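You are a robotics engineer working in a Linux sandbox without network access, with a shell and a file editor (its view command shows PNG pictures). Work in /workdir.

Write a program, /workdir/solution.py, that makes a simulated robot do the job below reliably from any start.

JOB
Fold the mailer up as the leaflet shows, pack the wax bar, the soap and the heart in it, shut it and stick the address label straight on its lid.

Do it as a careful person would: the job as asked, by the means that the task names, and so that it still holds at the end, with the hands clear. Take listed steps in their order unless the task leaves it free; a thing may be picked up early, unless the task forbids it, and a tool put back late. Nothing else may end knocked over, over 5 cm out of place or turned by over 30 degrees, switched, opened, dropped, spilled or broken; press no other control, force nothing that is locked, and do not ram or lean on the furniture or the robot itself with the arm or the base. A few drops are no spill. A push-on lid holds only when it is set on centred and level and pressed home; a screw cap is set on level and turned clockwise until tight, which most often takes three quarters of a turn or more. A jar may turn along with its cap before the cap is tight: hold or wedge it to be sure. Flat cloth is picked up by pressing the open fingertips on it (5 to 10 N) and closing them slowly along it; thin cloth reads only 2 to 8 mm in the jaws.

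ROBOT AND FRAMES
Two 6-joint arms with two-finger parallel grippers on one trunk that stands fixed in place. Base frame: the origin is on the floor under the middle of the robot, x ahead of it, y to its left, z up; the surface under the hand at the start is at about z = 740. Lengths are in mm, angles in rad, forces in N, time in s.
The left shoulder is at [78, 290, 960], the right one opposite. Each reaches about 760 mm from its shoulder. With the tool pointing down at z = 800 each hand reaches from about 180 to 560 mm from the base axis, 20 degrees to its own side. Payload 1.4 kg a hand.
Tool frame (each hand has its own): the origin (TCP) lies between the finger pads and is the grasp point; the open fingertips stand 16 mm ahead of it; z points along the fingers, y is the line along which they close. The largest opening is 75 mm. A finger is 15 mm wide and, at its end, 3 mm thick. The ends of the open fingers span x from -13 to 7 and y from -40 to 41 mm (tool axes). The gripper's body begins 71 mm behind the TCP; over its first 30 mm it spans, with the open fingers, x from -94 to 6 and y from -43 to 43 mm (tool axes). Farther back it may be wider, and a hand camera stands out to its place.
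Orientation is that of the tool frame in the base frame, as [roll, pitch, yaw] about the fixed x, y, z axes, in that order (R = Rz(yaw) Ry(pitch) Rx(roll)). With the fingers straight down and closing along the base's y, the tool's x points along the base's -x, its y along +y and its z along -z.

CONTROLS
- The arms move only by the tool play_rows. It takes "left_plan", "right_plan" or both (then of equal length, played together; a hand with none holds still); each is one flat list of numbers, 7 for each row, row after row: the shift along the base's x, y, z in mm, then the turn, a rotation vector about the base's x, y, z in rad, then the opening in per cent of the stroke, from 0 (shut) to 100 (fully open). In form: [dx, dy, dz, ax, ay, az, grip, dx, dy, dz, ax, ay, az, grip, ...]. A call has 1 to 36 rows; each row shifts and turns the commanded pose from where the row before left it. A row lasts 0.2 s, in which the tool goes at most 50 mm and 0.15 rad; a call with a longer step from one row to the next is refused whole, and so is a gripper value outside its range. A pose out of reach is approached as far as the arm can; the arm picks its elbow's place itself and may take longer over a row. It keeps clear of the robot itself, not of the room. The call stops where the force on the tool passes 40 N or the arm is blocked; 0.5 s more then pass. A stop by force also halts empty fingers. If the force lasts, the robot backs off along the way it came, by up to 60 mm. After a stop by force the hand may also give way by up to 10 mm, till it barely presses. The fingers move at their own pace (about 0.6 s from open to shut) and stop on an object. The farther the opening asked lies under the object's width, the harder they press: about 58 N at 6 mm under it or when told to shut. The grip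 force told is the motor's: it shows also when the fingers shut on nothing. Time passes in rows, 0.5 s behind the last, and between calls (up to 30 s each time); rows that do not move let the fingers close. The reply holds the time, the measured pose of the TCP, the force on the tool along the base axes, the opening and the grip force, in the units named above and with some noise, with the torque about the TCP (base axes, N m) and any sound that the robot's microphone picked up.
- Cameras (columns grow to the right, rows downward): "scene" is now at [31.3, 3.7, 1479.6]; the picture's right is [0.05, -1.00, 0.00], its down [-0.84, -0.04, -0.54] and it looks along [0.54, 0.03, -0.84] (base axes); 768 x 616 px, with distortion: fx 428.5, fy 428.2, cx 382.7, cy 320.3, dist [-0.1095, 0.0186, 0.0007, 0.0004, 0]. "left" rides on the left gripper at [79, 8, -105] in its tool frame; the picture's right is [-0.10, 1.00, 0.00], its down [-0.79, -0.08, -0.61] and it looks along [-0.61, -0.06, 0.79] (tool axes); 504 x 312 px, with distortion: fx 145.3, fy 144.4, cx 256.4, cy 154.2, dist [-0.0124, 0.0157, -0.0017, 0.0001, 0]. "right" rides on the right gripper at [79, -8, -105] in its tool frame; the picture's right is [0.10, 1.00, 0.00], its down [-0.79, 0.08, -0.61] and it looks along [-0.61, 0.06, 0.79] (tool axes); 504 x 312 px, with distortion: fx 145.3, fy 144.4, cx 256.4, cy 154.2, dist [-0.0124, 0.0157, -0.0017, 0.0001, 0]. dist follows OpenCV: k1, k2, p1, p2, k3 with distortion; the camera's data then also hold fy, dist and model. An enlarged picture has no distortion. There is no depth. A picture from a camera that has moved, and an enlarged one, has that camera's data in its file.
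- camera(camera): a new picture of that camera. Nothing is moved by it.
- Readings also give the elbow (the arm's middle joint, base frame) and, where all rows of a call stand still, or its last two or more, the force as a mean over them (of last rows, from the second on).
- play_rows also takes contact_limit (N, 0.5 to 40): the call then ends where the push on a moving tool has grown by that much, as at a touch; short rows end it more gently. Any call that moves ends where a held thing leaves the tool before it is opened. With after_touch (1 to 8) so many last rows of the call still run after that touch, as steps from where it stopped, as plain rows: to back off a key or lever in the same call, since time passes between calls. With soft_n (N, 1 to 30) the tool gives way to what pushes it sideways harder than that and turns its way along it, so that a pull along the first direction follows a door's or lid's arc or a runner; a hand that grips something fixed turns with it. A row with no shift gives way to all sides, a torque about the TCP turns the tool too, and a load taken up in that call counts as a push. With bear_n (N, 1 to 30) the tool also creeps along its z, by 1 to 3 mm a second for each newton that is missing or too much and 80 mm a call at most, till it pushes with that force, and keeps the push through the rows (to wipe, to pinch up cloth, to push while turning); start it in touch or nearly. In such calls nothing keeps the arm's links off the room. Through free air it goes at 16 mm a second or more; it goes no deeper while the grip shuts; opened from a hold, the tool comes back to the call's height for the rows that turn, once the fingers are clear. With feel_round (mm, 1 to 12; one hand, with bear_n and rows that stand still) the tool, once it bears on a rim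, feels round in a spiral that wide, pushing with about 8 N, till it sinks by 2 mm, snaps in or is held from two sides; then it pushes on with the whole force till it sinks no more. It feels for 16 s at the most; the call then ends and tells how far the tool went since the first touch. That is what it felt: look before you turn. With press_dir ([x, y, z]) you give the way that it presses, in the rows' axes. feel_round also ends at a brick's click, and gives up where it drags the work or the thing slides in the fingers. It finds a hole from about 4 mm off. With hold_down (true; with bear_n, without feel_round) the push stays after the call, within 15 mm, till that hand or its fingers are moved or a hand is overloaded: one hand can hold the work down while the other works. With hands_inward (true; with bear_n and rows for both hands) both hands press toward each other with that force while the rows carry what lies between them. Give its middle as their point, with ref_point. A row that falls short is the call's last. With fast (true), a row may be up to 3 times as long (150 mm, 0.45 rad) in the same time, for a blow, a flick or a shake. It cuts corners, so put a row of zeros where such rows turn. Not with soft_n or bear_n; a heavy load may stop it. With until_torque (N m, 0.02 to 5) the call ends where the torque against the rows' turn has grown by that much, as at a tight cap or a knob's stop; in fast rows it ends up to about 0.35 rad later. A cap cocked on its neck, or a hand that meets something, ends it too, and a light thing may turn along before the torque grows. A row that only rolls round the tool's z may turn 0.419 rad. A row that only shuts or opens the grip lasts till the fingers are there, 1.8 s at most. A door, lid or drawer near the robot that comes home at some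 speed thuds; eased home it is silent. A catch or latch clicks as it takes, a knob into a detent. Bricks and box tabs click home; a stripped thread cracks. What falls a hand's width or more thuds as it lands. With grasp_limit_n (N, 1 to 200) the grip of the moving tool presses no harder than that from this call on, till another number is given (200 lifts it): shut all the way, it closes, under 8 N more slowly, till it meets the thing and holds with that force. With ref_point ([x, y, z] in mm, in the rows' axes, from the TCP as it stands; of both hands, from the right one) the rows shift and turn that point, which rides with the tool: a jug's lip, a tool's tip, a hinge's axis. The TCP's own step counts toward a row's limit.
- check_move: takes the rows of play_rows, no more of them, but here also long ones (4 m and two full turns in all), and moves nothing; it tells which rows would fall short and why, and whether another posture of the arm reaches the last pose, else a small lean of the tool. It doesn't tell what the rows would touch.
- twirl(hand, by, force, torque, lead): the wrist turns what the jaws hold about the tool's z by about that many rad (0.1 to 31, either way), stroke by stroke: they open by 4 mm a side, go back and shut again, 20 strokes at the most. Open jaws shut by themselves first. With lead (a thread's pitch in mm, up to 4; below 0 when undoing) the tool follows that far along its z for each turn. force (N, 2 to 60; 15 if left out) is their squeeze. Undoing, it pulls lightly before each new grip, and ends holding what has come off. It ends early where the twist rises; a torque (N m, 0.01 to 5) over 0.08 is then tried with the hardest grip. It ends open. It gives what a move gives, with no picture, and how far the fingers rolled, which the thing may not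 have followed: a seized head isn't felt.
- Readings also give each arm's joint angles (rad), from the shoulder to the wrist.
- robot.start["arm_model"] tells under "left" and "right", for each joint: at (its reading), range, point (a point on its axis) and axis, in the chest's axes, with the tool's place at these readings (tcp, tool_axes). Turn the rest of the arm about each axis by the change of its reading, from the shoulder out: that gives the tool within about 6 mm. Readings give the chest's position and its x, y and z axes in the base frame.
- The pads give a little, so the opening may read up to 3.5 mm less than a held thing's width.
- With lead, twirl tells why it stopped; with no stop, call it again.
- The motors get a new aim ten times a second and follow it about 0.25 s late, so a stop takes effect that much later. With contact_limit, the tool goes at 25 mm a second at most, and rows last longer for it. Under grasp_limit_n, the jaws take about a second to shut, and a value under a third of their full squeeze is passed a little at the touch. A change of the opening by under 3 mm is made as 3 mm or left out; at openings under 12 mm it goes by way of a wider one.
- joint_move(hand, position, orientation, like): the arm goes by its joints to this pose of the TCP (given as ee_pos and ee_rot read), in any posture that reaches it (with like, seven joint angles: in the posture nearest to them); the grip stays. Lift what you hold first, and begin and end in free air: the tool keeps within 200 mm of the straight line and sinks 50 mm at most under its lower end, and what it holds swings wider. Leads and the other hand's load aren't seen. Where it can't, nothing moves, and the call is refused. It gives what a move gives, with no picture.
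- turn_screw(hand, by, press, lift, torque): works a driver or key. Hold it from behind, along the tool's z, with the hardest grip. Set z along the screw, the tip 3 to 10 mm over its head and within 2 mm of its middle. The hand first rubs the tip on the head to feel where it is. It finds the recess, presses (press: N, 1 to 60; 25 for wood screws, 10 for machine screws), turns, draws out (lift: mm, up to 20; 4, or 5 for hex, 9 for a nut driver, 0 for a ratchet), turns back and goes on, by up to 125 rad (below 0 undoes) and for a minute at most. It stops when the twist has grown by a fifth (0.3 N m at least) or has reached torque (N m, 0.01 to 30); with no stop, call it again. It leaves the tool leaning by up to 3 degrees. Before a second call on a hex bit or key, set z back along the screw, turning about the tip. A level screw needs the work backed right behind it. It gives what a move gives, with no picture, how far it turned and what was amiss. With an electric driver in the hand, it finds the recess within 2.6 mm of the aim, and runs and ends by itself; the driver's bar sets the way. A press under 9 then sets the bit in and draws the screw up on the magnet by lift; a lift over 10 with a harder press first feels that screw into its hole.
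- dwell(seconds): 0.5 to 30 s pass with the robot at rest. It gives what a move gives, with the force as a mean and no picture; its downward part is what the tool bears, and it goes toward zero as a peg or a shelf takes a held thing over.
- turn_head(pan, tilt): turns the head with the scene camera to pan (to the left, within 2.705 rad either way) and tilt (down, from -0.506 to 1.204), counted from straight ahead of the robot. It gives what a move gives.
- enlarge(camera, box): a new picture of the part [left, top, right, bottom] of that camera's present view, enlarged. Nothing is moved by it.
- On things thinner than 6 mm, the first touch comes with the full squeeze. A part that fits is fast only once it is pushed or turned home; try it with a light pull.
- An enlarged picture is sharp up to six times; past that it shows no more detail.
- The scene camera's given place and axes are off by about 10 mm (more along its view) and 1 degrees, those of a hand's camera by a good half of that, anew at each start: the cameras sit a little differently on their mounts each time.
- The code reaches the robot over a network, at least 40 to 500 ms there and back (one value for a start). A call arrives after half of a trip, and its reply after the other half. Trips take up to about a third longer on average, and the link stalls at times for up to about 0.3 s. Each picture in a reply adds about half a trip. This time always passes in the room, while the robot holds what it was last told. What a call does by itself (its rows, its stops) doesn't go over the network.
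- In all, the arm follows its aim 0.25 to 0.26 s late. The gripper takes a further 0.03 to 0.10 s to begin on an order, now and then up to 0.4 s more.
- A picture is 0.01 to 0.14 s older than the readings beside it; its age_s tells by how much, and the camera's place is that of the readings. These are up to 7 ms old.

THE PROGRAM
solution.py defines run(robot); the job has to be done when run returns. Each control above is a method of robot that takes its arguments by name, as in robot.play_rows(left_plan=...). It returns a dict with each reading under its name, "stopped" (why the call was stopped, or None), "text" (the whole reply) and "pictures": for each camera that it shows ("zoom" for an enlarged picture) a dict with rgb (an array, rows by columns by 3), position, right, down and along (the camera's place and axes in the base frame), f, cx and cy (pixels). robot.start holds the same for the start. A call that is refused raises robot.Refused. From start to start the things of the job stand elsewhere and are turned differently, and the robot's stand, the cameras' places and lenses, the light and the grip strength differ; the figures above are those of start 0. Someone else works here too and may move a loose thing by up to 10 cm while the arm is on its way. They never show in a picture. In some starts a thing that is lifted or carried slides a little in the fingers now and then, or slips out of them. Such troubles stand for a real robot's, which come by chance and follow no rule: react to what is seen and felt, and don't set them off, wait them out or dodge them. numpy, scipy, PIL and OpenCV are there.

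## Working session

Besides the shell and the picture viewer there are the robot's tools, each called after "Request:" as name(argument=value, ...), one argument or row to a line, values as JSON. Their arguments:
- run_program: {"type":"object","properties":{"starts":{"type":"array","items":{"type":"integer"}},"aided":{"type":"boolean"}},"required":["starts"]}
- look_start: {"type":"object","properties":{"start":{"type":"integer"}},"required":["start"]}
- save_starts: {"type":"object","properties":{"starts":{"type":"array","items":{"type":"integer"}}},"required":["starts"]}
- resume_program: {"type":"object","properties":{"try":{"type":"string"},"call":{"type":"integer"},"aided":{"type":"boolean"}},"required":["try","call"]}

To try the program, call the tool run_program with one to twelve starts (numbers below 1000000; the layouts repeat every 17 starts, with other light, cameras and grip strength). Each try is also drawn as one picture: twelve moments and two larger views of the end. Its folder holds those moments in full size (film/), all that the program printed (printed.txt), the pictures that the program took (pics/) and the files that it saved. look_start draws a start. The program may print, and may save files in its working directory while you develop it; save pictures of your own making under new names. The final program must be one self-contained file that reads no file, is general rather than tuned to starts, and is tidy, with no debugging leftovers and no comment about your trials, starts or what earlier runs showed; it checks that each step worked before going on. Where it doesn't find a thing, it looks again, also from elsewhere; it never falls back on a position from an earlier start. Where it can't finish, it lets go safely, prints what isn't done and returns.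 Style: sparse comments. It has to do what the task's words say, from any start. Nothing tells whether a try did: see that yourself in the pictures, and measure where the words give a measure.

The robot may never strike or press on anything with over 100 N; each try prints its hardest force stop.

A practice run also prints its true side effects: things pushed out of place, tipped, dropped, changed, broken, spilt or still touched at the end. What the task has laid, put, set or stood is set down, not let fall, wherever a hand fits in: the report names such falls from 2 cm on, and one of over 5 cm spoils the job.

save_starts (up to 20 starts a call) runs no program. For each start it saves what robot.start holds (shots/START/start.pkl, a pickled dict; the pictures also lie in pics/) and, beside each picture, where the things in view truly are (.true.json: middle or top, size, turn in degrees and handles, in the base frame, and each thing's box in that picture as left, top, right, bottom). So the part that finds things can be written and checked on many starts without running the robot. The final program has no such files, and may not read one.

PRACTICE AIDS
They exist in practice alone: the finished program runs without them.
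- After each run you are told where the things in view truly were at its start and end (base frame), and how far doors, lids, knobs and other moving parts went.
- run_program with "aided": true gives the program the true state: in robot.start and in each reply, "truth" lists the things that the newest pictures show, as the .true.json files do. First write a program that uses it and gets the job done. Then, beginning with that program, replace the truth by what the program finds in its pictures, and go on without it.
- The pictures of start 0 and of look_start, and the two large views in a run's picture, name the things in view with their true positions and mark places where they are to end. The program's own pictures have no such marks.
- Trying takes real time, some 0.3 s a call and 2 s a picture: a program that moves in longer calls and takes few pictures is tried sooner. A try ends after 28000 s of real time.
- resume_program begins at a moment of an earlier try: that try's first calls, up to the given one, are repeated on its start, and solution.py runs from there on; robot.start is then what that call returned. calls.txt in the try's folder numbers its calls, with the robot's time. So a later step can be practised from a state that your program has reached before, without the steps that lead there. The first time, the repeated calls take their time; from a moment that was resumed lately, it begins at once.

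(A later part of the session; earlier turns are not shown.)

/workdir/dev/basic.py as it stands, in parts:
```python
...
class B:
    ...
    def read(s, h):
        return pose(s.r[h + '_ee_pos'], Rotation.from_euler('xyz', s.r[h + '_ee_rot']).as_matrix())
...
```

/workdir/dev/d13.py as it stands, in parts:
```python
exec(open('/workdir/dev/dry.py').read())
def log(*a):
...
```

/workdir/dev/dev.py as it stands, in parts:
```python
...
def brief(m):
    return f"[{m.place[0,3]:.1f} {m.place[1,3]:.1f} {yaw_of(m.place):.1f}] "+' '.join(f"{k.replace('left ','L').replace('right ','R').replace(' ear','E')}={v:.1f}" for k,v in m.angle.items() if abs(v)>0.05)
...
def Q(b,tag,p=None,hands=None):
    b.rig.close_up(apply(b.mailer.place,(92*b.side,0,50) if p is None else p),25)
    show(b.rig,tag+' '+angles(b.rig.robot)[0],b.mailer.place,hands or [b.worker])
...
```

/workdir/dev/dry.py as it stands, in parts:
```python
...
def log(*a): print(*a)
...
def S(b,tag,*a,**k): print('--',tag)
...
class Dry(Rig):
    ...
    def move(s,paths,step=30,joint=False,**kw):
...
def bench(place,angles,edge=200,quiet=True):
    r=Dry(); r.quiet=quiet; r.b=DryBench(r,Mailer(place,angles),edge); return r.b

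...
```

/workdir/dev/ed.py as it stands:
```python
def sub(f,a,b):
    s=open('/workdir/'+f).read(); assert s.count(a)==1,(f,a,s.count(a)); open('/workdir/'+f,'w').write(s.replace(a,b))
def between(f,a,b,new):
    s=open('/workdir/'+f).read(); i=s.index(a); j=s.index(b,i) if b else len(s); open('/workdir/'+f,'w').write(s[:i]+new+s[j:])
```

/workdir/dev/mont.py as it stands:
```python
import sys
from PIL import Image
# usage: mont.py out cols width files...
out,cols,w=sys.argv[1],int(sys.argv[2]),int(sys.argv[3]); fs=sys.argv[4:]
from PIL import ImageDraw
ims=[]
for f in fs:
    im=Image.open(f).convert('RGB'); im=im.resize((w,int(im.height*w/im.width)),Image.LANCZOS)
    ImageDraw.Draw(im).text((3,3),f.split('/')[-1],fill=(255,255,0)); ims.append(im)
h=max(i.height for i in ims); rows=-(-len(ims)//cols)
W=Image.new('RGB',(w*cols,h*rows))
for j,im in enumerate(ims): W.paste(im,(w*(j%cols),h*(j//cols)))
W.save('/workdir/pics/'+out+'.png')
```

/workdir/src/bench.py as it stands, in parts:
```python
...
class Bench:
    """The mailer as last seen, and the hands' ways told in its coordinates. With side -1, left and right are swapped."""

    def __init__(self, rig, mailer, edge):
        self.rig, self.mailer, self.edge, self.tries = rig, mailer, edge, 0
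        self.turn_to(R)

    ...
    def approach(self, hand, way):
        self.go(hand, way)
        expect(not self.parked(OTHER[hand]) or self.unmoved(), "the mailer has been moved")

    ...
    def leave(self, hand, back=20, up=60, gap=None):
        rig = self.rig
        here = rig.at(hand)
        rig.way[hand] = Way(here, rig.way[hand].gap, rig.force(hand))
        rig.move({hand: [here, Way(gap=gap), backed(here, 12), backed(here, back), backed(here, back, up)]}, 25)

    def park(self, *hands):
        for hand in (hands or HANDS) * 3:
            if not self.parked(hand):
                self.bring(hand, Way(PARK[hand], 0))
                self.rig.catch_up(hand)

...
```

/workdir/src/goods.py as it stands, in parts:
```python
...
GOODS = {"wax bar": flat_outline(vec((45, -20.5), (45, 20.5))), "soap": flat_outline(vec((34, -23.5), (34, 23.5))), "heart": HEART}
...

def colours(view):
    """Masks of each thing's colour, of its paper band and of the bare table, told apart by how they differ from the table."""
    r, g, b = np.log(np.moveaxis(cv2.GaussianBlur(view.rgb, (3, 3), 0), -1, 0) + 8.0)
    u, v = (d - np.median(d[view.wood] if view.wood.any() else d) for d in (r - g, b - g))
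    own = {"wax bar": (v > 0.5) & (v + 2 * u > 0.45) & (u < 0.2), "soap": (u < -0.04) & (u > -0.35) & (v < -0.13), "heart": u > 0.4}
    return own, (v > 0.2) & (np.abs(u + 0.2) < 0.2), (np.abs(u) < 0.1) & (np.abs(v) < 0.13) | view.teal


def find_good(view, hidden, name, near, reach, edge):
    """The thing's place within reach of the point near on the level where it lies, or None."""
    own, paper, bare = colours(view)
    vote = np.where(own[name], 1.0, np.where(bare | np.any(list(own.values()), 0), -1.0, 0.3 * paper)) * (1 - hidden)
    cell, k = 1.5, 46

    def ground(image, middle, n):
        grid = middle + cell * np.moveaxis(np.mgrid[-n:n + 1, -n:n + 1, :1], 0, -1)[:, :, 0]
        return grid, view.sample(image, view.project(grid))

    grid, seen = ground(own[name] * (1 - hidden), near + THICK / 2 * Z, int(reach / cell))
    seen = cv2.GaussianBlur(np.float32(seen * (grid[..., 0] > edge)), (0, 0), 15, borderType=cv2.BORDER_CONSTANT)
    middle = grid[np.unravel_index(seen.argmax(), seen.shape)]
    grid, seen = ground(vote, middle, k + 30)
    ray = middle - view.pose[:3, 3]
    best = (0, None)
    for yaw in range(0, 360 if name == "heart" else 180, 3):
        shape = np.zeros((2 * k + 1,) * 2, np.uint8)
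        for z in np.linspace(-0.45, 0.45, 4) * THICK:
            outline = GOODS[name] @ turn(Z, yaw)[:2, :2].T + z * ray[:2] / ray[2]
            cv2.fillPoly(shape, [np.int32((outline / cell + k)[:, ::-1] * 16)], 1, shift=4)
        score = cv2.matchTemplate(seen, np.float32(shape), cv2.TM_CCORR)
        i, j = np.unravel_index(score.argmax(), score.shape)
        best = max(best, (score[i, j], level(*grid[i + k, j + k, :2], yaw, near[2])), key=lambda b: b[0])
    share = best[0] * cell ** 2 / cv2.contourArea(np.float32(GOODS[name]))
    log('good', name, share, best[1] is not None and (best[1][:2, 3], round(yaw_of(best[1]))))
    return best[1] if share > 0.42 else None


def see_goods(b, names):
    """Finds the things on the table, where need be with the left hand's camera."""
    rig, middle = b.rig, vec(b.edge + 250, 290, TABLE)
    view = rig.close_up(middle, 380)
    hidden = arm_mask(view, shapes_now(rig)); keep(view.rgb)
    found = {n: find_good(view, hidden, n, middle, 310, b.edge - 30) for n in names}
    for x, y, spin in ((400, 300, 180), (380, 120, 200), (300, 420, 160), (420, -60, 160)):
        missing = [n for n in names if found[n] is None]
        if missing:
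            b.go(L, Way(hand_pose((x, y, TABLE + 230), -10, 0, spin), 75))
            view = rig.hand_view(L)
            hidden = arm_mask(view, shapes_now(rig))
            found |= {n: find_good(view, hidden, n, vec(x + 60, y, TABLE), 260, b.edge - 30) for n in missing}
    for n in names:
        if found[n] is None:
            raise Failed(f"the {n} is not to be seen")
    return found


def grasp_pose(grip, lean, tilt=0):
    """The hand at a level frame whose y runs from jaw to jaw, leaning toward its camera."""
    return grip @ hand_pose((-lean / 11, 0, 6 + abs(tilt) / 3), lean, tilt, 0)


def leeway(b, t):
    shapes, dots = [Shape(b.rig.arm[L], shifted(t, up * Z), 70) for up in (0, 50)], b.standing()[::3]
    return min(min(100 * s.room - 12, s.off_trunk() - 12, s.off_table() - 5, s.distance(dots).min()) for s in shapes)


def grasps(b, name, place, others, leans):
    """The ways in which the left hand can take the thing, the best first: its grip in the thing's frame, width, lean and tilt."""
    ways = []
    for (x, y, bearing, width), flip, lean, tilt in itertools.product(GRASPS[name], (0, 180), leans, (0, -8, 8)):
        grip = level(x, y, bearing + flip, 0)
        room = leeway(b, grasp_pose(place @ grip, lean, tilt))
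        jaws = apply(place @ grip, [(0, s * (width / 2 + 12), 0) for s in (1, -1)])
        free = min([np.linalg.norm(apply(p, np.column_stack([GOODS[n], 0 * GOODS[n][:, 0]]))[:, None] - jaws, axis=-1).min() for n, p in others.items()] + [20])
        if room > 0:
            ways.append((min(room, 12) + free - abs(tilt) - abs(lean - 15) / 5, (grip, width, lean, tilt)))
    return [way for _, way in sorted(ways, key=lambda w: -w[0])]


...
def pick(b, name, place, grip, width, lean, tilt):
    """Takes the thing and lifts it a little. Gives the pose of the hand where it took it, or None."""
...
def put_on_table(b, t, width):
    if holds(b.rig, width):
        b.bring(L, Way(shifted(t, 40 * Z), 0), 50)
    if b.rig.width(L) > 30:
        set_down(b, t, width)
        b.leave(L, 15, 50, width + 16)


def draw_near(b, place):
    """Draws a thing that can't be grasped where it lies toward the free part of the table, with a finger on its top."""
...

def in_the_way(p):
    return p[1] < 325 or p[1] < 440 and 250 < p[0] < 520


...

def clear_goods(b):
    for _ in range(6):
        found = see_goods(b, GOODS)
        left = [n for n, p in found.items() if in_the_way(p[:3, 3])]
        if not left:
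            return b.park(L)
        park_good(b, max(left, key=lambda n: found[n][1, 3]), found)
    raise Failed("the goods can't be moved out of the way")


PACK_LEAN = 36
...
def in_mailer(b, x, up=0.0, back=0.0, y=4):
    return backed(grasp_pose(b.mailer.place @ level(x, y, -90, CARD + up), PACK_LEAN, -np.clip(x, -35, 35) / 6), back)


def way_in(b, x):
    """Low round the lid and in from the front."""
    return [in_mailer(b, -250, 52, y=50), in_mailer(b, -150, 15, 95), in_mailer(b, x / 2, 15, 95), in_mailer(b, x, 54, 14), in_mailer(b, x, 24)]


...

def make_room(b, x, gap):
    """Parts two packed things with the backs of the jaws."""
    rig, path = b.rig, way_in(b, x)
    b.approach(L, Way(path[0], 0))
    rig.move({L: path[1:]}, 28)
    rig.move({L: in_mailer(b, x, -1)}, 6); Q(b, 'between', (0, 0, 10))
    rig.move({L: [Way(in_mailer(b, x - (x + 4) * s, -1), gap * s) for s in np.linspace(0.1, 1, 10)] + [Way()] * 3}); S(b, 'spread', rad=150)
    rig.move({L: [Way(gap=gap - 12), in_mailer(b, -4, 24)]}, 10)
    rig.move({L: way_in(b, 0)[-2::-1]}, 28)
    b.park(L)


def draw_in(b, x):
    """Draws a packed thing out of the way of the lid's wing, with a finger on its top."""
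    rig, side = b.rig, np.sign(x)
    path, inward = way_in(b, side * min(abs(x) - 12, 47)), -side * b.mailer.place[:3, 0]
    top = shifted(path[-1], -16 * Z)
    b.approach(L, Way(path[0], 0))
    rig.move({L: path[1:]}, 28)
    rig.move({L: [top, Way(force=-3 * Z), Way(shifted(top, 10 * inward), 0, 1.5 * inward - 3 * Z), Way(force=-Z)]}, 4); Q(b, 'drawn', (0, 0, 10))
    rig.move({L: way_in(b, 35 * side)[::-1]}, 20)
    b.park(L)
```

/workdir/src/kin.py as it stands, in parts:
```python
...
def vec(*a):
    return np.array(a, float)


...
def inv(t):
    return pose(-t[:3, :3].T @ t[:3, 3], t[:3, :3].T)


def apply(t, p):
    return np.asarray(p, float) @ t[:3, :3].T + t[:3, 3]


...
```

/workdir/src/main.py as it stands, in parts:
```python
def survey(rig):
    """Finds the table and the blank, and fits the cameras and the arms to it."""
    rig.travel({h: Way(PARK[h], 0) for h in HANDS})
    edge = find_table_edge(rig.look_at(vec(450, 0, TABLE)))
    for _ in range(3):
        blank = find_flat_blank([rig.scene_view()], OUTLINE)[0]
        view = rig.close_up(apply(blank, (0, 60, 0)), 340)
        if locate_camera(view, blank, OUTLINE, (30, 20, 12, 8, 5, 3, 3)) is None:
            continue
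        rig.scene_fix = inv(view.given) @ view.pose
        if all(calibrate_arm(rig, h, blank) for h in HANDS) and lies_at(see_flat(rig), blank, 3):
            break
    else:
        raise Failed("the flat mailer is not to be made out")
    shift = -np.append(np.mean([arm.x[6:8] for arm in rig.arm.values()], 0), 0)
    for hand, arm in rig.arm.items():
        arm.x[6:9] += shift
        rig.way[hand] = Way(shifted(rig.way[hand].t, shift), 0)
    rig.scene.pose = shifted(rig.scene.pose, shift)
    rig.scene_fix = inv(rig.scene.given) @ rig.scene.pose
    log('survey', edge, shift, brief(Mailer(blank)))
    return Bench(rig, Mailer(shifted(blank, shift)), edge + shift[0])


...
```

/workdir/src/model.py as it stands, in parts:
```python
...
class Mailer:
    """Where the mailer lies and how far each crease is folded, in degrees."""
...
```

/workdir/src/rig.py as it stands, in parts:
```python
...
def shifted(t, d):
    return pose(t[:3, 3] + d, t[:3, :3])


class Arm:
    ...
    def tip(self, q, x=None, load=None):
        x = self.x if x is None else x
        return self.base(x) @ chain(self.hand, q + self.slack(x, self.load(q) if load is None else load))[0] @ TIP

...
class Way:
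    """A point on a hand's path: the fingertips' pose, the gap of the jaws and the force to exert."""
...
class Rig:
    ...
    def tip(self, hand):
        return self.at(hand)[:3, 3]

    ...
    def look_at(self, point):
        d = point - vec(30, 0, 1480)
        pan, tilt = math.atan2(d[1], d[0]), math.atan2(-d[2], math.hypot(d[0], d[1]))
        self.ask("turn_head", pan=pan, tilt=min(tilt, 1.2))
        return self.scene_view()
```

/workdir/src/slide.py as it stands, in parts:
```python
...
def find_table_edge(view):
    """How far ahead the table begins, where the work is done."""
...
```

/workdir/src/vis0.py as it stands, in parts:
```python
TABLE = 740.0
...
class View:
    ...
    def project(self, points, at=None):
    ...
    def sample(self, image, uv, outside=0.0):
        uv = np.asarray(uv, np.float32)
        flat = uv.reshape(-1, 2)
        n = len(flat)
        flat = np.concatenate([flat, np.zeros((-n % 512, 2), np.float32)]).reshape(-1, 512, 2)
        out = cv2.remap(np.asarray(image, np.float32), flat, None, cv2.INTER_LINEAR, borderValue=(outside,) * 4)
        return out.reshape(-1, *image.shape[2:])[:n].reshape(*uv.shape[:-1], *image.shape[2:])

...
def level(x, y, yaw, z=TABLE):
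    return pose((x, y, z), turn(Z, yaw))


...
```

```bash
cd /workdir && sed -n '/==== 1 /,/==== 2 /p' runs/078_start23/log.txt | cut -c1-220; echo; for d in runs/07[678]_start*; do echo "$d $(sed -n '/==== 1 /,/==== 2 /p' $d/log.txt | grep -E "under|over|RETRY" | sed -E 's/R\[.*//; s/  +/ /g' | tr '\n' '|' | cut -c1-330)"; done
```

```text
==== 1 raising the back wall
plan [505.4 -158.8 -27.0]  -> [414.7 -22.8 -27.0]  [-60. 165.] [-60. -90.]
83 stroke L[397.9 210.6 746.1] e[0.7 0.8 3.4] f[-0.8  1.4 -6. ] g0.0 R[282.9 -17.4 743.6] e[1.4 0.1 0.9] f[-1.5  2.1 -4.5] g0.0
plan [401.6 -2.2 -26.4]  -> [436.5 -28.0 0.0]  [-30. 225.] [-15. -90.]
88 stroke L[380.7 179.  746.4] e[2.6 0.2 3.7] f[-1.3 -1.7 -6.4] g0.0 R[ 446.3 -125.7  745.5] e[-8.3  1.4  2.8] f[ 3.3 -0.5 -6.1] g0.0
plan [434.3 -28.4 -5.0]  -> [390.0 -10.0 -0.0]  [-30. 210.] [  30. -105.]
93 stroke L[332.3 206.5 746.5] e[-0.9 -0.3  3.8] f[-1.5  0.1 -7.2] g0.0 R[ 409.6 -105.4  745.1] e[4.7 0.4 2.4] f[-2.3  1.3 -4.7] g0.0
104 under @=(397, -10, 741, -1, 0) L[-28.7 254.9  80.5] e[ 1.3 -0.1  0.5] f[ 0.6 -0.1  0.1] g0.0
look 0.99 [390.4 -6.3 0.0] back=0.3 lid=-0.4 tuck=-1.2 
look 0.98 [390.5 -6.3 0.0] back=0.3 lid=-0.4 tuck=-1.2 LbackE=-2.7 RbackE=-0.8 
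RETRY the back wall doesn't stay up
look 0.98 [390.4 -6.3 0.0] back=0.3 lid=-0.4 tuck=-1.2 LbackE=-2.7 RbackE=-0.8 
look 0.98 [390.3 -6.3 0.0]  
122 under  L[-29.2 255.5  81.4] e[0.8 0.5 1.4] f[ 0.4 -0.6 -0.4] g0.0
look 0.99 [390.4 -6.1 0.0] back=0.6 lid=-1.1 tuck=0.3 
look 0.98 [390.4 -6.1 0.0] back=0.6 lid=-1.1 tuck=0.3 LbackE=-2.8 RbackE=-1.1 
RETRY the back wall doesn't stay up
look 0.98 [390.4 -6.1 -0.0] back=0.6 lid=-1.1 tuck=0.3 LbackE=-2.8 RbackE=-1.1 
look 0.98 [390.3 -6.1 0.0]  
140 under  L[-28.7 255.2  81. ] e[1.3 0.2 1. ] f[ 0.4 -0.4 -0.1] g0.0
look 0.99 [390.4 -5.9 -0.0] back=0.2 lid=-0.3 tuck=-1.3 
look 0.98 [390.4 -5.9 -0.0] back=0.3 lid=-0.3 tuck=-1.3 LbackE=-2.5 RbackE=-0.8 @=(397, -10, 742, -1, 0)
RETRY the back wall doesn't stay up
look 0.98 [390.4 -5.9 -0.0] back=0.3 lid=-0.3 tuck=-1.3 LbackE=-2.5 RbackE=-0.8 
look 0.98 [390.2 -5.9 -0.0]  
158 under tuck flap=4 lid=12 back=13 @=(397, -9, 742, -1, 0) L[-22.8 260.4  76.7] e[ 7.2  5.4 -3.3] f[-2.  -0.3  0.7] g0.0
look 0.96 [390.4 -5.7 -0.0] back=11.5 lid=13.7 tuck=3.3 
164 over back=145 lid=1 LbackE=-23 tuck flap=1 RbackE=-23 @=(397, -10, 741, -1, 0) L[-26.4  24.4  26.7] e[ 3.6  8.1 10.9] f[ -0.1  -5.6 -16.7] g0.0
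look 0.96 [390.4 -6.1 -0.2] back=83.6 LbackE=-8.8 RbackE=-8.7 LbackE=-9
CHECKPOINT 1 call 169 t 395.6 cpu 27
==== 2 raising the front wall

runs/076_start19 111 under @=(377, -10, 741, -3, 0) L[-31.2 256. 78.7] e[-1.2 1. -1.3] f[ 1.3 -1. -0.4] g0.0|RETRY the back wall doesn't stay up|129 under tuck flap=3 lid=11 back=13 L[-26.4 259.4 74.8] e[ 3.6 4.4 -5.2] f[ 0.9 -1. 0.7] g0.0|135 over back=154 lid=-10 LbackE=-56 tuck flap=-1 RbackE=-56 @=(377, -11, 741, -3, 0) L[-28.2 4.8 30.6] e[ 
runs/076_start25 118 under tuck flap=4 lid=12 back=13 @=(396, -3, 742, 1, 0) L[-28.7 260.4 75.4] e[ 1.3 5.4 -4.6] f[ 2.5 -3.3 0.1] g0.7|124 over back=153 lid=-7 LbackE=-51 tuck flap=1 RbackE=-51 @=(396, -3, 741, 1, 0) L[-29.4 6.3 31.1] e[ 0.6 -12.7 8.9] f[ 0.4 -4.3 -13.2] g0.7|
runs/077_start21 86 under tuck flap=3 lid=11 back=13 @=(395, -3, 742, -2, 0) L[-27. 260.8 75.4] e[ 3. 5.8 -4.6] f[ 0.4 -2. 0.4] g0.0|92 over back=150 lid=-4 LbackE=-40 tuck flap=0 RbackE=-40 @=(396, -6, 741, -2, 0) L[-31.3 5.6 33.3] e[ -1.3 -13.5 11. ] f[ 0.7 -4.3 -14. ] g0.0|
runs/077_start24 109 under tuck flap=3 lid=12 back=14 @=(386, 0, 742, -2, 0) L[-27.2 259.9 76.5] e[ 2.8 4.9 -3.5] f[ 0. -1.7 0.4] g0.0|115 over back=150 lid=-3 LbackE=-39 tuck flap=0 RbackE=-39 @=(386, -1, 741, -3, 0) L[-28.4 5.8 32.6] e[ 1.6 -13.3 10.3] f[ 0.3 -4.6 -13.8] g0.0|
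runs/077_start28 109 under tuck flap=4 lid=12 back=14 @=(395, -10, 742, -3, 0) L[-25.7 261.2 76.3] e[ 4.3 6.2 -3.7] f[ 0.3 -2.1 0. ] g0.8|115 over back=151 lid=-6 LbackE=-45 tuck flap=1 RbackE=-45 @=(395, -10, 741, -3, 0) L[-25.4 6.5 32.1] e[ 4.6 -12.6 9.8] f[ 0.6 -4.4 -13.6] g0.8|
runs/077_start29 85 under tuck flap=3 lid=11 back=13 @=(424, -16, 742, -2, 0) L[-27.1 260.2 74.3] e[ 2.9 5.2 -5.7] f[ 0.9 -1.7 0.8] g0.0|91 over back=152 lid=-6 LbackE=-46 tuck flap=-1 @=(426, -19, 741, -3, 0) L[-31.3 3.6 33.7] e[ -1.3 -15.5 11.4] f[ 0.8 -3.8 -13.5] g0.0|
runs/077_start31 111 under tuck flap=3 lid=11 back=13 @=(433, -16, 742, 2, 0) L[-25.8 259.5 76.5] e[ 4.2 4.5 -3.5] f[ 1. -1.8 0.9] g0.0|117 over back=151 lid=-5 LbackE=-45 tuck flap=0 RbackE=-45 @=(434, -18, 741, 1, 0) L[-27.5 4.6 33.5] e[ 2.5 -14.4 11.2] f[ 0.6 -4.4 -13.6] g0.0|
runs/077_start32 96 under tuck flap=3 lid=11 back=13 @=(427, -4, 742, -2, 0) L[-26.5 260.4 74.4] e[ 3.5 5.4 -5.6] f[-0.8 -0.9 0.9] g0.0|102 over back=152 lid=-8 LbackE=-50 tuck flap=0 @=(429, -8, 741, -4, 0) L[-32.4 2.1 33.8] e[ -2.4 -16.9 11.5] f[ 0.8 -3.5 -13.6] g0.0|
runs/078_start17 81 under tuck flap=3 lid=11 back=13 @=(401, 5, 742, -1, 0) L[-26.3 259.6 74.5] e[ 3.7 4.6 -5.5] f[ 0.3 -0.7 0.8] g0.0|87 over back=153 lid=-8 LbackE=-52 tuck flap=-1 RbackE=-52 @=(401, 3, 741, -1, 0) L[-28. 4.6 33.5] e[ 2. -14.5 11.2] f[ 0.6 -4.4 -14.1] g0.0|
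runs/078_start20 110 under tuck flap=3 lid=12 back=13 @=(391, -5, 742, 0, 0) L[-26.7 260.2 74.6] e[ 3.3 5.2 -5.4] f[-0.1 -1.3 0.8] g0.0|116 over back=152 lid=-6 LbackE=-48 tuck flap=0 @=(393, -7, 741, -1, 0) L[-31.5 4.2 31.4] e[ -1.5 -14.8 9.1] f[ 0.6 -3.6 -13. ] g0.0|
runs/078_start22 125 under tuck flap=4 lid=11 back=13 @=(403, 5, 742, -2, 0) L[-27.7 260.4 74.6] e[ 2.3 5.4 -5.4] f[-1.5 -1.4 0.8] g0.0|131 over back=151 lid=-5 LbackE=-45 tuck flap=0 @=(404, 3, 741, -3, 0) L[-31.6 4.6 30.3] e[ -1.6 -14.4 8. ] f[ 0.6 -3.7 -12.7] g0.0|
runs/078_start23 104 under @=(397, -10, 741, -1, 0) L[-28.7 254.9 80.5] e[ 1.3 -0.1 0.5] f[ 0.6 -0.1 0.1] g0.0|RETRY the back wall doesn't stay up|122 under L[-29.2 255.5 81.4] e[0.8 0.5 1.4] f[ 0.4 -0.6 -0.4] g0.0|RETRY the back wall doesn't stay up|140 under L[-28.7 255.2 81. ] e[1.3 0.2 1. ] f[ 0.4 -0.4 -0.1] g0.0|RETRY the back wall doesn't 
runs/078_start26 99 under tuck flap=3 lid=11 back=13 @=(434, -7, 742, -4, 0) L[-25.4 259.7 74.7] e[ 4.6 4.7 -5.3] f[-2.1 -0. 1.2] g0.0|105 over back=149 lid=-3 LbackE=-36 tuck flap=0 RbackE=-36 @=(435, -10, 741, -4, 0) L[-27.8 3.8 34. ] e[ 2.2 -15.3 11.7] f[ 0.7 -4.1 -13.9] g0.0|
runs/078_start27 108 under tuck flap=4 lid=12 back=13 @=(384, -11, 742, 2, 0) L[-23.4 261.3 74.3] e[ 6.6 6.3 -5.7] f[-1.3 -0.7 1. ] g0.7|114 over back=147 lid=0 LbackE=-28 tuck flap=1 @=(384, -11, 741, 2, 0) L[-32. 23.7 27.8] e[-2. 4.7 5.6] f[ 0.1 -5.8 -13.5] g0.0|
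runs/078_start30 107 under tuck flap=4 lid=12 back=13 @=(391, -6, 742, 1, 0) L[-27.4 258.8 74.4] e[ 2.6 3.8 -5.6] f[-1.7 -0. 1.2] g0.0|113 over back=150 lid=-4 LbackE=-42 tuck flap=-1 @=(392, -8, 741, 0, 0) L[-31.1 5.1 32. ] e[ -1.1 -13.9 9.8] f[ 0.7 -4.6 -13.6] g0.0|
runs/078_start36 114 under tuck flap=4 lid=12 back=13 @=(382, -4, 742, -3, 0) L[-26.5 260.3 76.3] e[ 3.5 5.3 -3.7] f[-0.8 -1.5 0.6] g0.0|120 over back=152 lid=-6 LbackE=-47 tuck flap=-1 RbackE=-47 @=(382, -4, 741, -3, 0) L[-28.3 6.5 33.2] e[ 1.7 -12.6 10.9] f[ 0.4 -4.3 -14. ] g0.0|
runs/078_start38 94 under tuck flap=4 lid=12 back=13 @=(404, -2, 742, 0, 0) L[-26.7 259.8 76.1] e[ 3.3 4.8 -3.9] f[ 0.2 -1.5 0.5] g0.0|100 over back=150 lid=-3 LbackE=-38 tuck flap=0 RbackE=-38 @=(404, -3, 741, -1, 0) L[-27.3 6.6 33.2] e[ 2.7 -12.4 10.9] f[ 0.5 -4.8 -14.1] g0.0|
runs/078_start45 
runs/078_start49 97 under tuck flap=4 lid=12 back=13 @=(427, -5, 742, -1, 0) L[-25.8 258. 74.3] e[ 4.2 3. -5.7] f[-1.9 0.7 1.8] g0.0|103 over back=153 lid=-9 LbackE=-52 tuck flap=0 RbackE=-52 @=(428, -8, 741, -2, 0) L[-33. 3.5 34.3] e[ -3. -15.6 12. ] f[ 0.8 -3.7 -13.7] g0.0|
runs/078_start50 111 under tuck flap=3 lid=12 back=13 @=(409, -24, 742, 1, 0) L[-29.1 258.3 75.6] e[ 0.9 3.3 -4.4] f[ 1.9 -2. 1. ] g0.0|117 over back=150 lid=-3 LbackE=-39 tuck flap=1 @=(409, -24, 741, 1, 0) L[-28.3 5.7 33.3] e[ 1.7 -13.3 11.1] f[ 0.5 -5.1 -13.8] g0.0|
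```

```bash
cd /workdir && sed -n '/==== 12 /,$p' runs/078_start36/log.txt | cut -c1-260; grep -B3 -A6 "pick failed" runs/078_start22/log.txt runs/078_start49/log.txt | cut -c1-200; grep -h "STOP" runs/078_*/log.txt | cut -c1-150 | sed -E 's/[0-9]+/N/g' | sort | uniq -c; grep -n "STOP 353" -B6 -A4 runs/078_start23/log.txt | cut -c1-200
```

```text
==== 12 sticking the label on
label [ 313.1 -454.5  815. ] -78.31 0.99
(0, 1) 19.82
label [ 309.8 -453.5  819.2] -78.7 0.98
598   snap 84  
598 up [([305.0, -453.0, 815.0], -78.0, 0, [814.0, 816.0])] R[ -2.1 -28.7  89.1] e[-2.5 -1.5 -0.5] f[ 0.2  0.8 -0.3] g0.0
go right 2 0.0
look 0.37 [412.9 40.8 -60.4] front=89.2 back=89.5 lid=90.5 tuck=89.0 LfrontE=90.0 LbackE=90.0 Lwing=88.4 Louter=88.8 Ltop=85.1 Linner=85.3 RfrontE=90.0 RbackE=90.0 Rwing=87.7 Router=89.2 Rtop=91.0 Rinner=90.0 
in hand 0.03 [10.6  2.7 -4. ] [-19.1  25.1  71.2]
RETRY the label is not in the fingers
look 0.37 [414.3 41.7 -60.0] front=89.2 back=89.5 lid=90.5 tuck=89.0 LfrontE=90.0 LbackE=90.0 Lwing=88.4 Louter=88.8 Ltop=85.1 Linner=85.3 RfrontE=90.0 RbackE=90.0 Rwing=87.7 Router=89.2 Rtop=91.0 Rinner=90.0 
label [ 313.1 -454.5  815. ] -78.3 0.99
(0, 1) 19.82
label [ 309.6 -453.9  819. ] -78.65 0.97
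615   snap 89  
615 up [([305.0, -453.0, 815.0], -78.0, 0, [814.0, 816.0])] R[  0.2 -28.9  91.1] e[-0.6 -2.5 -0.2] f[-0.2  1.3 -1.1] g0.0
go right 2 0.0
look 0.38 [412.9 40.8 -60.4] front=89.2 back=89.5 lid=90.5 tuck=89.0 LfrontE=90.0 LbackE=90.0 Lwing=88.4 Louter=88.8 Ltop=85.1 Linner=85.3 RfrontE=90.0 RbackE=90.0 Rwing=87.7 Router=89.2 Rtop=91.0 Rinner=90.0 
in hand 0.01 [-3.4 -1.2 -4.4] [ -2.6   9.  122.5]
RETRY the label is not in the fingers
look 0.37 [414.4 41.7 -60.0] front=89.2 back=89.5 lid=90.5 tuck=89.0 LfrontE=90.0 LbackE=90.0 Lwing=88.4 Louter=88.8 Ltop=85.1 Linner=85.3 RfrontE=90.0 RbackE=90.0 Rwing=87.7 Router=89.2 Rtop=91.0 Rinner=90.0 
label [ 313.1 -454.5  815. ] -78.28 0.99
(0, 1) 19.82
label [ 309.9 -453.2  819. ] -78.5 0.99
632   snap 94  
632 up [([298.0, -451.0, 882.0], -78.0, 50, [850.0, 913.0])] R[ -2.  -28.5  92. ] e[-3.6 -2.3  2.4] f[ 0.   2.7 -2.4] g0.0
go right 2 0.0
look 0.37 [411.5 41.2 -61.9] front=89.2 back=89.5 lid=90.5 tuck=89.0 LfrontE=90.0 LbackE=90.0 Lwing=88.4 Louter=88.8 Ltop=85.1 Linner=85.3 RfrontE=90.0 RbackE=90.0 Rwing=87.7 Router=89.2 Rtop=91.0 Rinner=90.0 
in hand 1.0 [ 1.5  2.6 -0.5] [-5.1 -0.6  0.4]
in hand 1.0 [-0.1  2.9 -0.8] [-5.  -0.8  0. ]
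642   snap 98  @=(406, 44, 741, -60, 0)
642 lying [([420.0, 32.0, 810.0], -60.0, 3, [803.0, 817.0])] R[ -4.4 -35.   10.4] e[-2.8 -1.5  3.3] f[-1.6  3.5 -2.4] g0.0
647   snap 99  
647 off [([418.0, 31.0, 805.0], -60.0, 2, [803.0, 806.0])] R[ -4.1 -84.2  42.4] e[-2.4 -3.6  0. ] f[-1.4  4.2 -2.7] g14.1
go right 3 0.0
660 end L[-446.    50.7  218.5] e[-5.2 -2.4 -1.4] f[0.4 0.6 1.1] g0.0 R[ 334.4 -400.7  223.5] e[-4.4 -4.   3.5] f[-0.1  0.  -1.7] g0.0
661   snap 100  @=(406, 43, 741, -60, 0)
CHECKPOINT 12 call 661 t 1318.9 cpu 96
==== 13 checking the label
look 0.39 [413.2 40.9 -60.3] front=89.2 back=89.5 lid=90.5 tuck=89.0 LfrontE=90.0 LbackE=90.0 Lwing=88.4 Louter=88.8 Ltop=85.1 Linner=85.3 RfrontE=90.0 RbackE=90.0 Rwing=87.7 Router=89.2 Rtop=91.0 Rinner=90.0 
on lid 0.79 [16.7  3.5 64. ] -0.15
CHECKPOINT 13 call 663 t 1318.9 cpu 97
runs/078_start22/log.txt-good heart 1.13 (array([478.7, 299. ]), 177)
runs/078_start22/log.txt-park heart (51, 15, 0) [560. 450. 740.] 0
runs/078_start22/log.txt-good heart 1.21 (array([477.2, 299. ]), 177)
runs/078_start22/log.txt:pick failed 0.0
runs/078_start22/log.txt-good wax bar 0.8 (array([496.7, 137. ]), 171)
runs/078_start22/log.txt-good soap 0.72 (array([393.2, 167. ]), 45)
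runs/078_start22/log.txt-good heart 1.12 (array([471.2, 227. ]), 174)
runs/078_start22/log.txt-park heart (51, 15, 0) [560. 450. 740.] 0
runs/078_start22/log.txt-good heart 1.2 (array([469.7, 228.5]), 174)
runs/078_start22/log.txt-good wax bar 0.8 (array([496.7, 137. ]), 171)
--
runs/078_start49/log.txt-good soap 0.72 (array([487.2, 471.5]), 18)
runs/078_start49/log.txt-good heart 1.2 (array([368.7, 467. ]), 159)
runs/078_start49/log.txt-good wax bar 0.94 (array([445.2, 504.5]), 18)
runs/078_start49/log.txt:pick failed 0.0
runs/078_start49/log.txt-look 0.6 [418.0 43.6 -59.8] front=88.8 back=90.0 lid=-2.6 tuck=48.0 LfrontE=90.0 LbackE=90.0 Lwing=88.2 Louter=89.0 Ltop=88.0 Linner=88.0 RfrontE=90.0 RbackE=90.0 Rwing=85.2 R
runs/078_start49/log.txt-packed {'wax bar': (0, 0), 'soap': (0, 0), 'heart': (0, 0)}
runs/078_start49/log.txt-good wax bar 0.88 (array([437.7, 516.5]), 21)
runs/078_start49/log.txt-good soap 0.77 (array([506.7, 479. ]), 18)
runs/078_start49/log.txt-good heart 1.2 (array([368.7, 467. ]), 159)
runs/078_start49/log.txt-good wax bar 0.91 (array([437.7, 519.5]), 21)
      1    STOP N stopped in row N (left hand): the force on the tool passed its limit at N N (the readings are from after the stop); the commanded pose is
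      2    STOP N stopped in row N (left hand): the held thing left the tool; the commanded pose is now the measured one
      4    STOP N stopped in row N (right hand): the held thing left the tool; the commanded pose is now the measured one
106-339 cup Ltop=53 Linner=13 Louter=90 L[-76.8 -35.   72.7] e[ 2.5 -0.   3.7] f[ 2.2  0.2 -1.9] g54.4
107-344 over Ltop=88 Linner=39 @=(407, -6, 741, -91, 0) L[-76.9 -35.5  42.9] e[ 2.9 -0.5  5.9] f[ 2.2  1.2 -6.5] g39.8
108-346 low LfrontE=93 Linner=78 Ltop=86 LbackE=93 back=84 L[-86.6 -30.4  19.5] e[5.8 4.6 6.5] f[-0.5  0.6 -2.7] g31.5
109-348 shut LfrontE=90 Linner=110 Ltop=70 LbackE=90 @=(408, -6, 741, -91, 0) L[-90.8 -29.5  19.7] e[3.2 5.5 5.7] f[ 0.4  0.2 -2.4] g8.8
110-350 open @=(408, -6, 742, -91, 0) L[-91.2 -34.3  20.1] e[-0.4  0.7  2.1] f[ 0.2  0.2 -1.2] g14.8
111-352 light  L[-91.  -34.5  19.9] e[-0.2  0.5  1.9] f[ 0.2  0.2 -1.1] g11.2
112:   STOP 353 stopped in row 6 (left hand): the force on the tool passed its limit at 40 N (the readings are from after the stop); the commanded pose is now the mea
113-355 down Linner=106 Ltop=74 @=(408, -7, 742, -92, 0) L[-90.8 -37.3   6.8] e[-0.   0.5 -0.2] f[-0.  -0.   0.1] g9.2
114-357 off @=(408, -7, 741, -92, 0) L[-113.1  -40.5  121.5] e[-3.1 -5.5 -3.5] f[0.2 0.2 1. ] g68.5
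115-look 0.52 [402.0 2.1 -90.9] front=86.9 back=84.8 LfrontE=90.0 LbackE=90.0 Louter=86.7 Ltop=89.3 Linner=89.2 RfrontE=96.0 RbackE=90.0 
116-look 0.7 [402.6 -2.8 -90.8] front=85.8 back=84.8 LfrontE=90.0 LbackE=90.0 Louter=86.7 Ltop=89.3 Linner=89.2 RfrontE=96.0 RbackE=90.0 @=(409, -6, 741, -91, 0)
```

```bash
cd /workdir && cat > /tmp/p.py <<'E'
exec(open('dev/ed.py').read())
g='src/goods.py'
between(g,'def in_the_way(p):','def clear_goods(b):','''def in_the_way(name, place):
    """Tells whether the thing lies where the blank is turned or where the hand gets under its lid."""
    x, y, _ = rim_of(name, place).T
    return (y < np.where((x > 315) & (x < 490), 398, 298)).any()


def park_good(b, name, found):
    """Puts the thing down where the folding leaves it alone and the hand can take it again for packing."""
    place, others = found[name], {n: p for n, p in found.items() if n != name}
    spots = [vec(x, min(b.left_edge - 36, 458) - y, TABLE) for x, y in ((560, 0), (565, 92), (470, 0), (370, 0), (270, 0), (635, 48), (232, 92))]
    spots = [p for p in spots if p[0] > b.edge + 45 and all(np.linalg.norm(p - o[:3, 3]) > 88 for o in others.values())]
    for way, spot, swing in itertools.product(grasps(b, name, place, others, (-25, -10, 5, 15, 25, 35, 45)), spots, (0, -20, 20, -40, 40, -80, 80)):
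        goal = level(*spot[:2], math.degrees(math.atan2(300 - spot[1], 60 - spot[0])) + swing)
        there = grasp_pose(goal, *way[2:])
        if not in_the_way(name, shifted(goal @ inv(way[0]), -5 * Y)) and min(leeway(b, there), leeway(b, grasp_pose(goal, PACK_LEAN))) > 4:
            log('park', name, way[1:], spot, swing)
            if pick(b, name, place, *way) is not None:
                put_on_table(b, there, way[1])
            break
    else:
        draw_near(b, place)
    b.park(L)


''')
sub(g,"if in_the_way(p[:3, 3])]","if in_the_way(n, p)]")
sub(g,"def colours(view):",'''def rim_of(name, place):
    return apply(place, np.pad(GOODS[name], ((0, 0), (0, 1))))


def colours(view):''')
sub(g,"np.linalg.norm(apply(p, np.column_stack([GOODS[n], 0 * GOODS[n][:, 0]]))[:, None] - jaws, axis=-1)","np.linalg.norm(rim_of(n, p)[:, None] - jaws, axis=-1)")
sub(g,"def find_good(view,",'''def find_left_edge(view, edge):
    grid = np.moveaxis(np.mgrid[edge + 40:640:4, 380:600:2, TABLE:TABLE + 1], 0, -1)[:, :, 0]
    return 380 + 2 * (view.sample(colours(view)[2], view.project(grid)).mean(0) > 0.25).sum()


def find_good(view,''')
sub(g,"(420, -60, 160))","(390, -20, 130))")
between(g,'def make_room(b, x, gap):','def draw_in(b, x):','''def make_room(b, x, gap):
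    """Parts two packed things with the backs of the jaws. The hand errs the way that it did when it set them down."""
    rig, path, middle = b.rig, way_in(b, x), np.clip(-5.5 - x, -8, 3)
    b.approach(L, Way(path[0], 0))
    rig.move({L: path[1:]}, 28)
    rig.move({L: in_mailer(b, x, -1)}, 6); Q(b, 'between', (0, 0, 10))
    rig.move({L: [Way(in_mailer(b, x + (middle - x) * min(2 * s, 1), -1), gap * s) for s in np.linspace(0.1, 1, 10)] + [Way()] * 3}); S(b, 'spread', rad=150)
    rig.move({L: [Way(gap=gap - 12), in_mailer(b, middle, 24)]}, 10)
    rig.move({L: way_in(b, 0)[-2::-1]}, 28)
    b.park(L)


''')
s=open(g).read(); i=s.index('    top = shifted(path[-1], -16 * Z)')
s=s[:i]+'''    top = shifted(path[-1], -13 * Z)
    b.approach(L, Way(path[0], 0))
    rig.move({L: path[1:]}, 28)
    rig.move({L: [top, Way(force=-4 * Z)]}, 4); Q(b, 'top', (0, 0, 10))
    start = rig.tip(L)
    for drag in np.arange(0.7, 5, 0.7):
        if (rig.tip(L) - start) @ inward < 7:
            rig.move({L: Way(shifted(top, 8 * inward), 0, drag * inward - 4 * Z)}, 4); Q(b, 'drawn', (0, 0, 10))
    b.leave(L, 14, 10)
    rig.move({L: way_in(b, 35 * side)[-2::-1]}, 20)
    b.park(L)
'''
open(g,'w').write(s)
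sub('src/bench.py','''    def __init__(self, rig, mailer, edge):
        self.rig, self.mailer, self.edge, self.tries = rig, mailer, edge, 0''','''    def __init__(self, rig, mailer, edge, left_edge):
        self.rig, self.mailer, self.edge, self.left_edge, self.tries = rig, mailer, edge, left_edge, 0''')
m='src/main.py'
sub(m,"    edge = find_table_edge(rig.look_at(vec(450, 0, TABLE)))\n","    rig.look_at(vec(450, 0, TABLE))\n")
sub(m,'''    log('survey', edge, shift, brief(Mailer(blank)))
    return Bench(rig, Mailer(shifted(blank, shift)), edge + shift[0])''','''    edge = find_table_edge(rig.scene); log('survey', edge, find_left_edge(rig.scene, edge), shift, brief(Mailer(blank)))
    return Bench(rig, Mailer(shifted(blank, shift)), edge, find_left_edge(rig.scene, edge))''')
sub('dev/dry.py','Mailer(place,angles),edge)','Mailer(place,angles),edge,600)')
E
python3 /tmp/p.py; cat src/calib.py; cat dev/ed.py dev/b.sh; grep -h stroke runs/07[678]*/log.txt | awk '{print}' | head -0; for d in runs/07[678]_start*; do echo "$d $(grep stroke $d/log.txt | sed -E 's/.*L\[ *([-0-9.]+) +([-0-9.]+) +([-0-9.]+) *\] e[^f]*f\[ *[-0-9.]+ +[-0-9.]+ +([-0-9.]+) *\] g[0-9.]+ R.*/\3(\4)/' | tr '\n' ' ')  | $(grep '^label' $d/log.txt | sed -n 2p)"; done
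```

```text
def fingertip_ray(view):
    """Direction to the end of the shut fingers in an enlarged picture of their own camera."""
    grey = view.rgb.astype(np.float32)
    dark = (np.abs(view.tint) < 0.12 * grey.mean(2) + 5) & (grey.max(2) < 110) & ~view.wood
    labels, _ = ndimage.label(ndimage.binary_opening(dark, np.ones((7, 7))))
    rows = np.bincount(labels[-3][labels[-3] > 0], minlength=2)
    ys, xs = np.nonzero(labels == rows.argmax())
    if not rows.any() or ys.min() < 5:
        return None
    top = ys < ys.min() + 25
    if not 15 < np.ptp(xs[top]) < 60:
        return None
    return (vec(xs[top].mean(), ys.min()) - view.c) / view.f


def survey_poses(hand, middle):
    s, out = SIDE[hand], []
    for dx, dy, z, lean_x, lean_y, spin in ((-20, 40, 190, 0, 25, 0), (-90, 110, 130, 40, 0, 30), (-110, 40, 120, 10, 10, -70),
                                            (40, 110, 120, 30, 15, -110), (90, 0, 120, -20, 35, -40), (-20, -90, 120, 15, 20, 10),
                                            (-100, -30, 110, 0, 0, 50), (0, 90, 110, 25, 30, 60), (10, 20, 100, 0, 25, -10)):
        r = turn(X, -lean_x * s) @ turn(Y, -lean_y) @ turn(Z, spin * s) @ DOWN
        out.append(pose(middle + vec(dx, dy * s, z), r))
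    return out


def calibrate_arm(rig, hand, blank):
    """Fits the arm's true kinematics to what its camera sees of the flat blank. Tells whether they fit."""
    arm, errors = rig.arm[hand], None
    arm.shots = []
    middle = apply(blank, (0, 50, 0))
    middle[:2] = np.clip(middle[:2], (390, -60), (470, 60))
    for t in survey_poses(hand, middle):
        if arm.joints(t)[1] < 0.03:
            continue
        rig.travel({hand: Way(t, 0)})
        view, q = rig.hand_view(hand), rig.joints(hand)
        if not arm.shots:
            view.pose = blank @ inv(find_flat_blank([view], OUTLINE)[0]) @ view.pose
        found = locate_camera(view, blank, OUTLINE, (25, 18, 12, 8, 5, 3, 2)[2 * (len(arm.shots) > 2):])
        if found is None or len(found[0]) < 70 or found[3] > 0.22:
            continue
        arm.shots.append((q, arm.load(q), view.pose, len(found[0])))
        if arm.tip_ray is None:
            arm.tip_ray = fingertip_ray(rig.hand_view(hand, [216, 120, 300, 172]))
        errors = arm.fit()
        rig.way[hand] = Way(arm.tip(rig.aim[hand]), 0)
    rig.travel({hand: [shifted(rig.way[hand].t, (0, 0, 80)), PARK[hand]]})
    log('calibrated', hand, errors, arm.tip_ray is not None)
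    return len(arm.shots) > 3 and np.median(errors) < 5
def sub(f,a,b):
    s=open('/workdir/'+f).read(); assert s.count(a)==1,(f,a,s.count(a)); open('/workdir/'+f,'w').write(s.replace(a,b))
def between(f,a,b,new):
    s=open('/workdir/'+f).read(); i=s.index(a); j=s.index(b,i) if b else len(s); open('/workdir/'+f,'w').write(s[:i]+new+s[j:])
#!/bin/bash
cd /workdir; cat $(cat dev/order.txt) dev/dev.py "$@" > solution.py; python3 -m py_compile solution.py
runs/076_start19 744.7(-4.5) 744.6(-4.3) 744.9(-5.) 744.9(-4.8)   | 
runs/076_start25 744.2(-5.) 746.4(-5.7) 746.8(-6.1) 744.9(-6.5) 743.9(-4.7)   | label [ 300.5 -363.2  818.1] -91.17 0.99
runs/077_start21 744.3(-4.8)   | 
runs/077_start24 741.7(-3.6) 741.4(-2.6) 743.1(-4.3)   | label [ 420.8 -384.1  818. ] -116.78 0.98
runs/077_start28 742.6(-4.2) 740.(-2.1) 742.7(-4.1) 743.3(-4.2)   | label [ 357.2 -449.3  818.5] -77.06 1.0
runs/077_start29 745.8(-4.7) 744.8(-3.7) 741.(-3.) 743.9(-4.6)   | label [ 390.3 -341.4  816.8] -123.44 1.0
runs/077_start31 745.1(-4.7) 746.(-5.4) 745.6(-5.4) 745.5(-5.3)   | label [ 603.1 -386.6  816.4] -55.32 0.99
runs/077_start32 746.5(-4.4) 742.1(-3.2) 744.8(-4.7)   | 
runs/078_start17 746.1(-6.9)   | 
runs/078_start20 740.7(-2.1) 742.8(-3.5) 742.4(-3.1) 743.3(-4.2)   | label [ 504.1 -463.2  818.7] -53.58 0.99
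runs/078_start22 744.1(-3.8) 739.9(-2.) 742.2(-3.7) 739.2(-0.7) 742.3(-3.5)   | label [ 331.5 -504.1  818.5] -86.19 1.0
runs/078_start23 746.1(-6.) 746.4(-6.4) 746.5(-7.2)   | label [ 498.1 -377.1  815.6] -92.37 0.99
runs/078_start26 743.9(-4.6) 743.7(-4.1) 740.(-2.6) 742.5(-4.)   | label [ 565.4 -359.1  818.6] -81.13 0.97
runs/078_start27 744.3(-4.7) 745.6(-5.2) 744.1(-4.3)   | label [ 448.7 -407.9  818.1] -78.94 1.0
runs/078_start30 742.6(-4.2) 742.4(-3.4) 743.1(-4.2)   | label [ 557.6 -373.   817.9] -73.13 0.97
runs/078_start36 744.3(-5.3) 744.4(-4.8) 744.5(-5.)   | label [ 309.8 -453.5  819.2] -78.7 0.98
runs/078_start38 744.1(-5.)   | label [ 368.8 -381.   818.7] -64.63 0.97
runs/078_start45   | 
runs/078_start49 747.(-5.) 745.5(-4.9) 745.2(-4.8)   | label [ 408.7 -373.4  816.5] -125.91 1.0
runs/078_start50 743.6(-5.4) 745.5(-6.2) 745.(-5.2)   | label [ 455.7 -454.6  817. ] -82.6 0.97
```

```bash
cd /workdir && python3 dev/mont.py a 3 600 runs/078_start36/s{83,84,88,89,93,94}.jpg; grep -nE "^(59[0-9]|6[0-3][0-9])\b" runs/078_start36/calls.txt | cut -c1-150 | head -12
```

```text
590:590 1180.0 s play_rows
591:591 1180.1 s enlarge
592:592 1182.7 s play_rows
593:593 1183.7 s play_rows
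594:594 1184.6 s play_rows
595:595 1185.7 s play_rows
596:596 1188.0 s play_rows
597:597 1191.2 s play_rows
598:598 1191.4 s enlarge
599:599 1197.1 s play_rows
600:600 1197.2 s enlarge
601:601 1199.9 s play_rows
```

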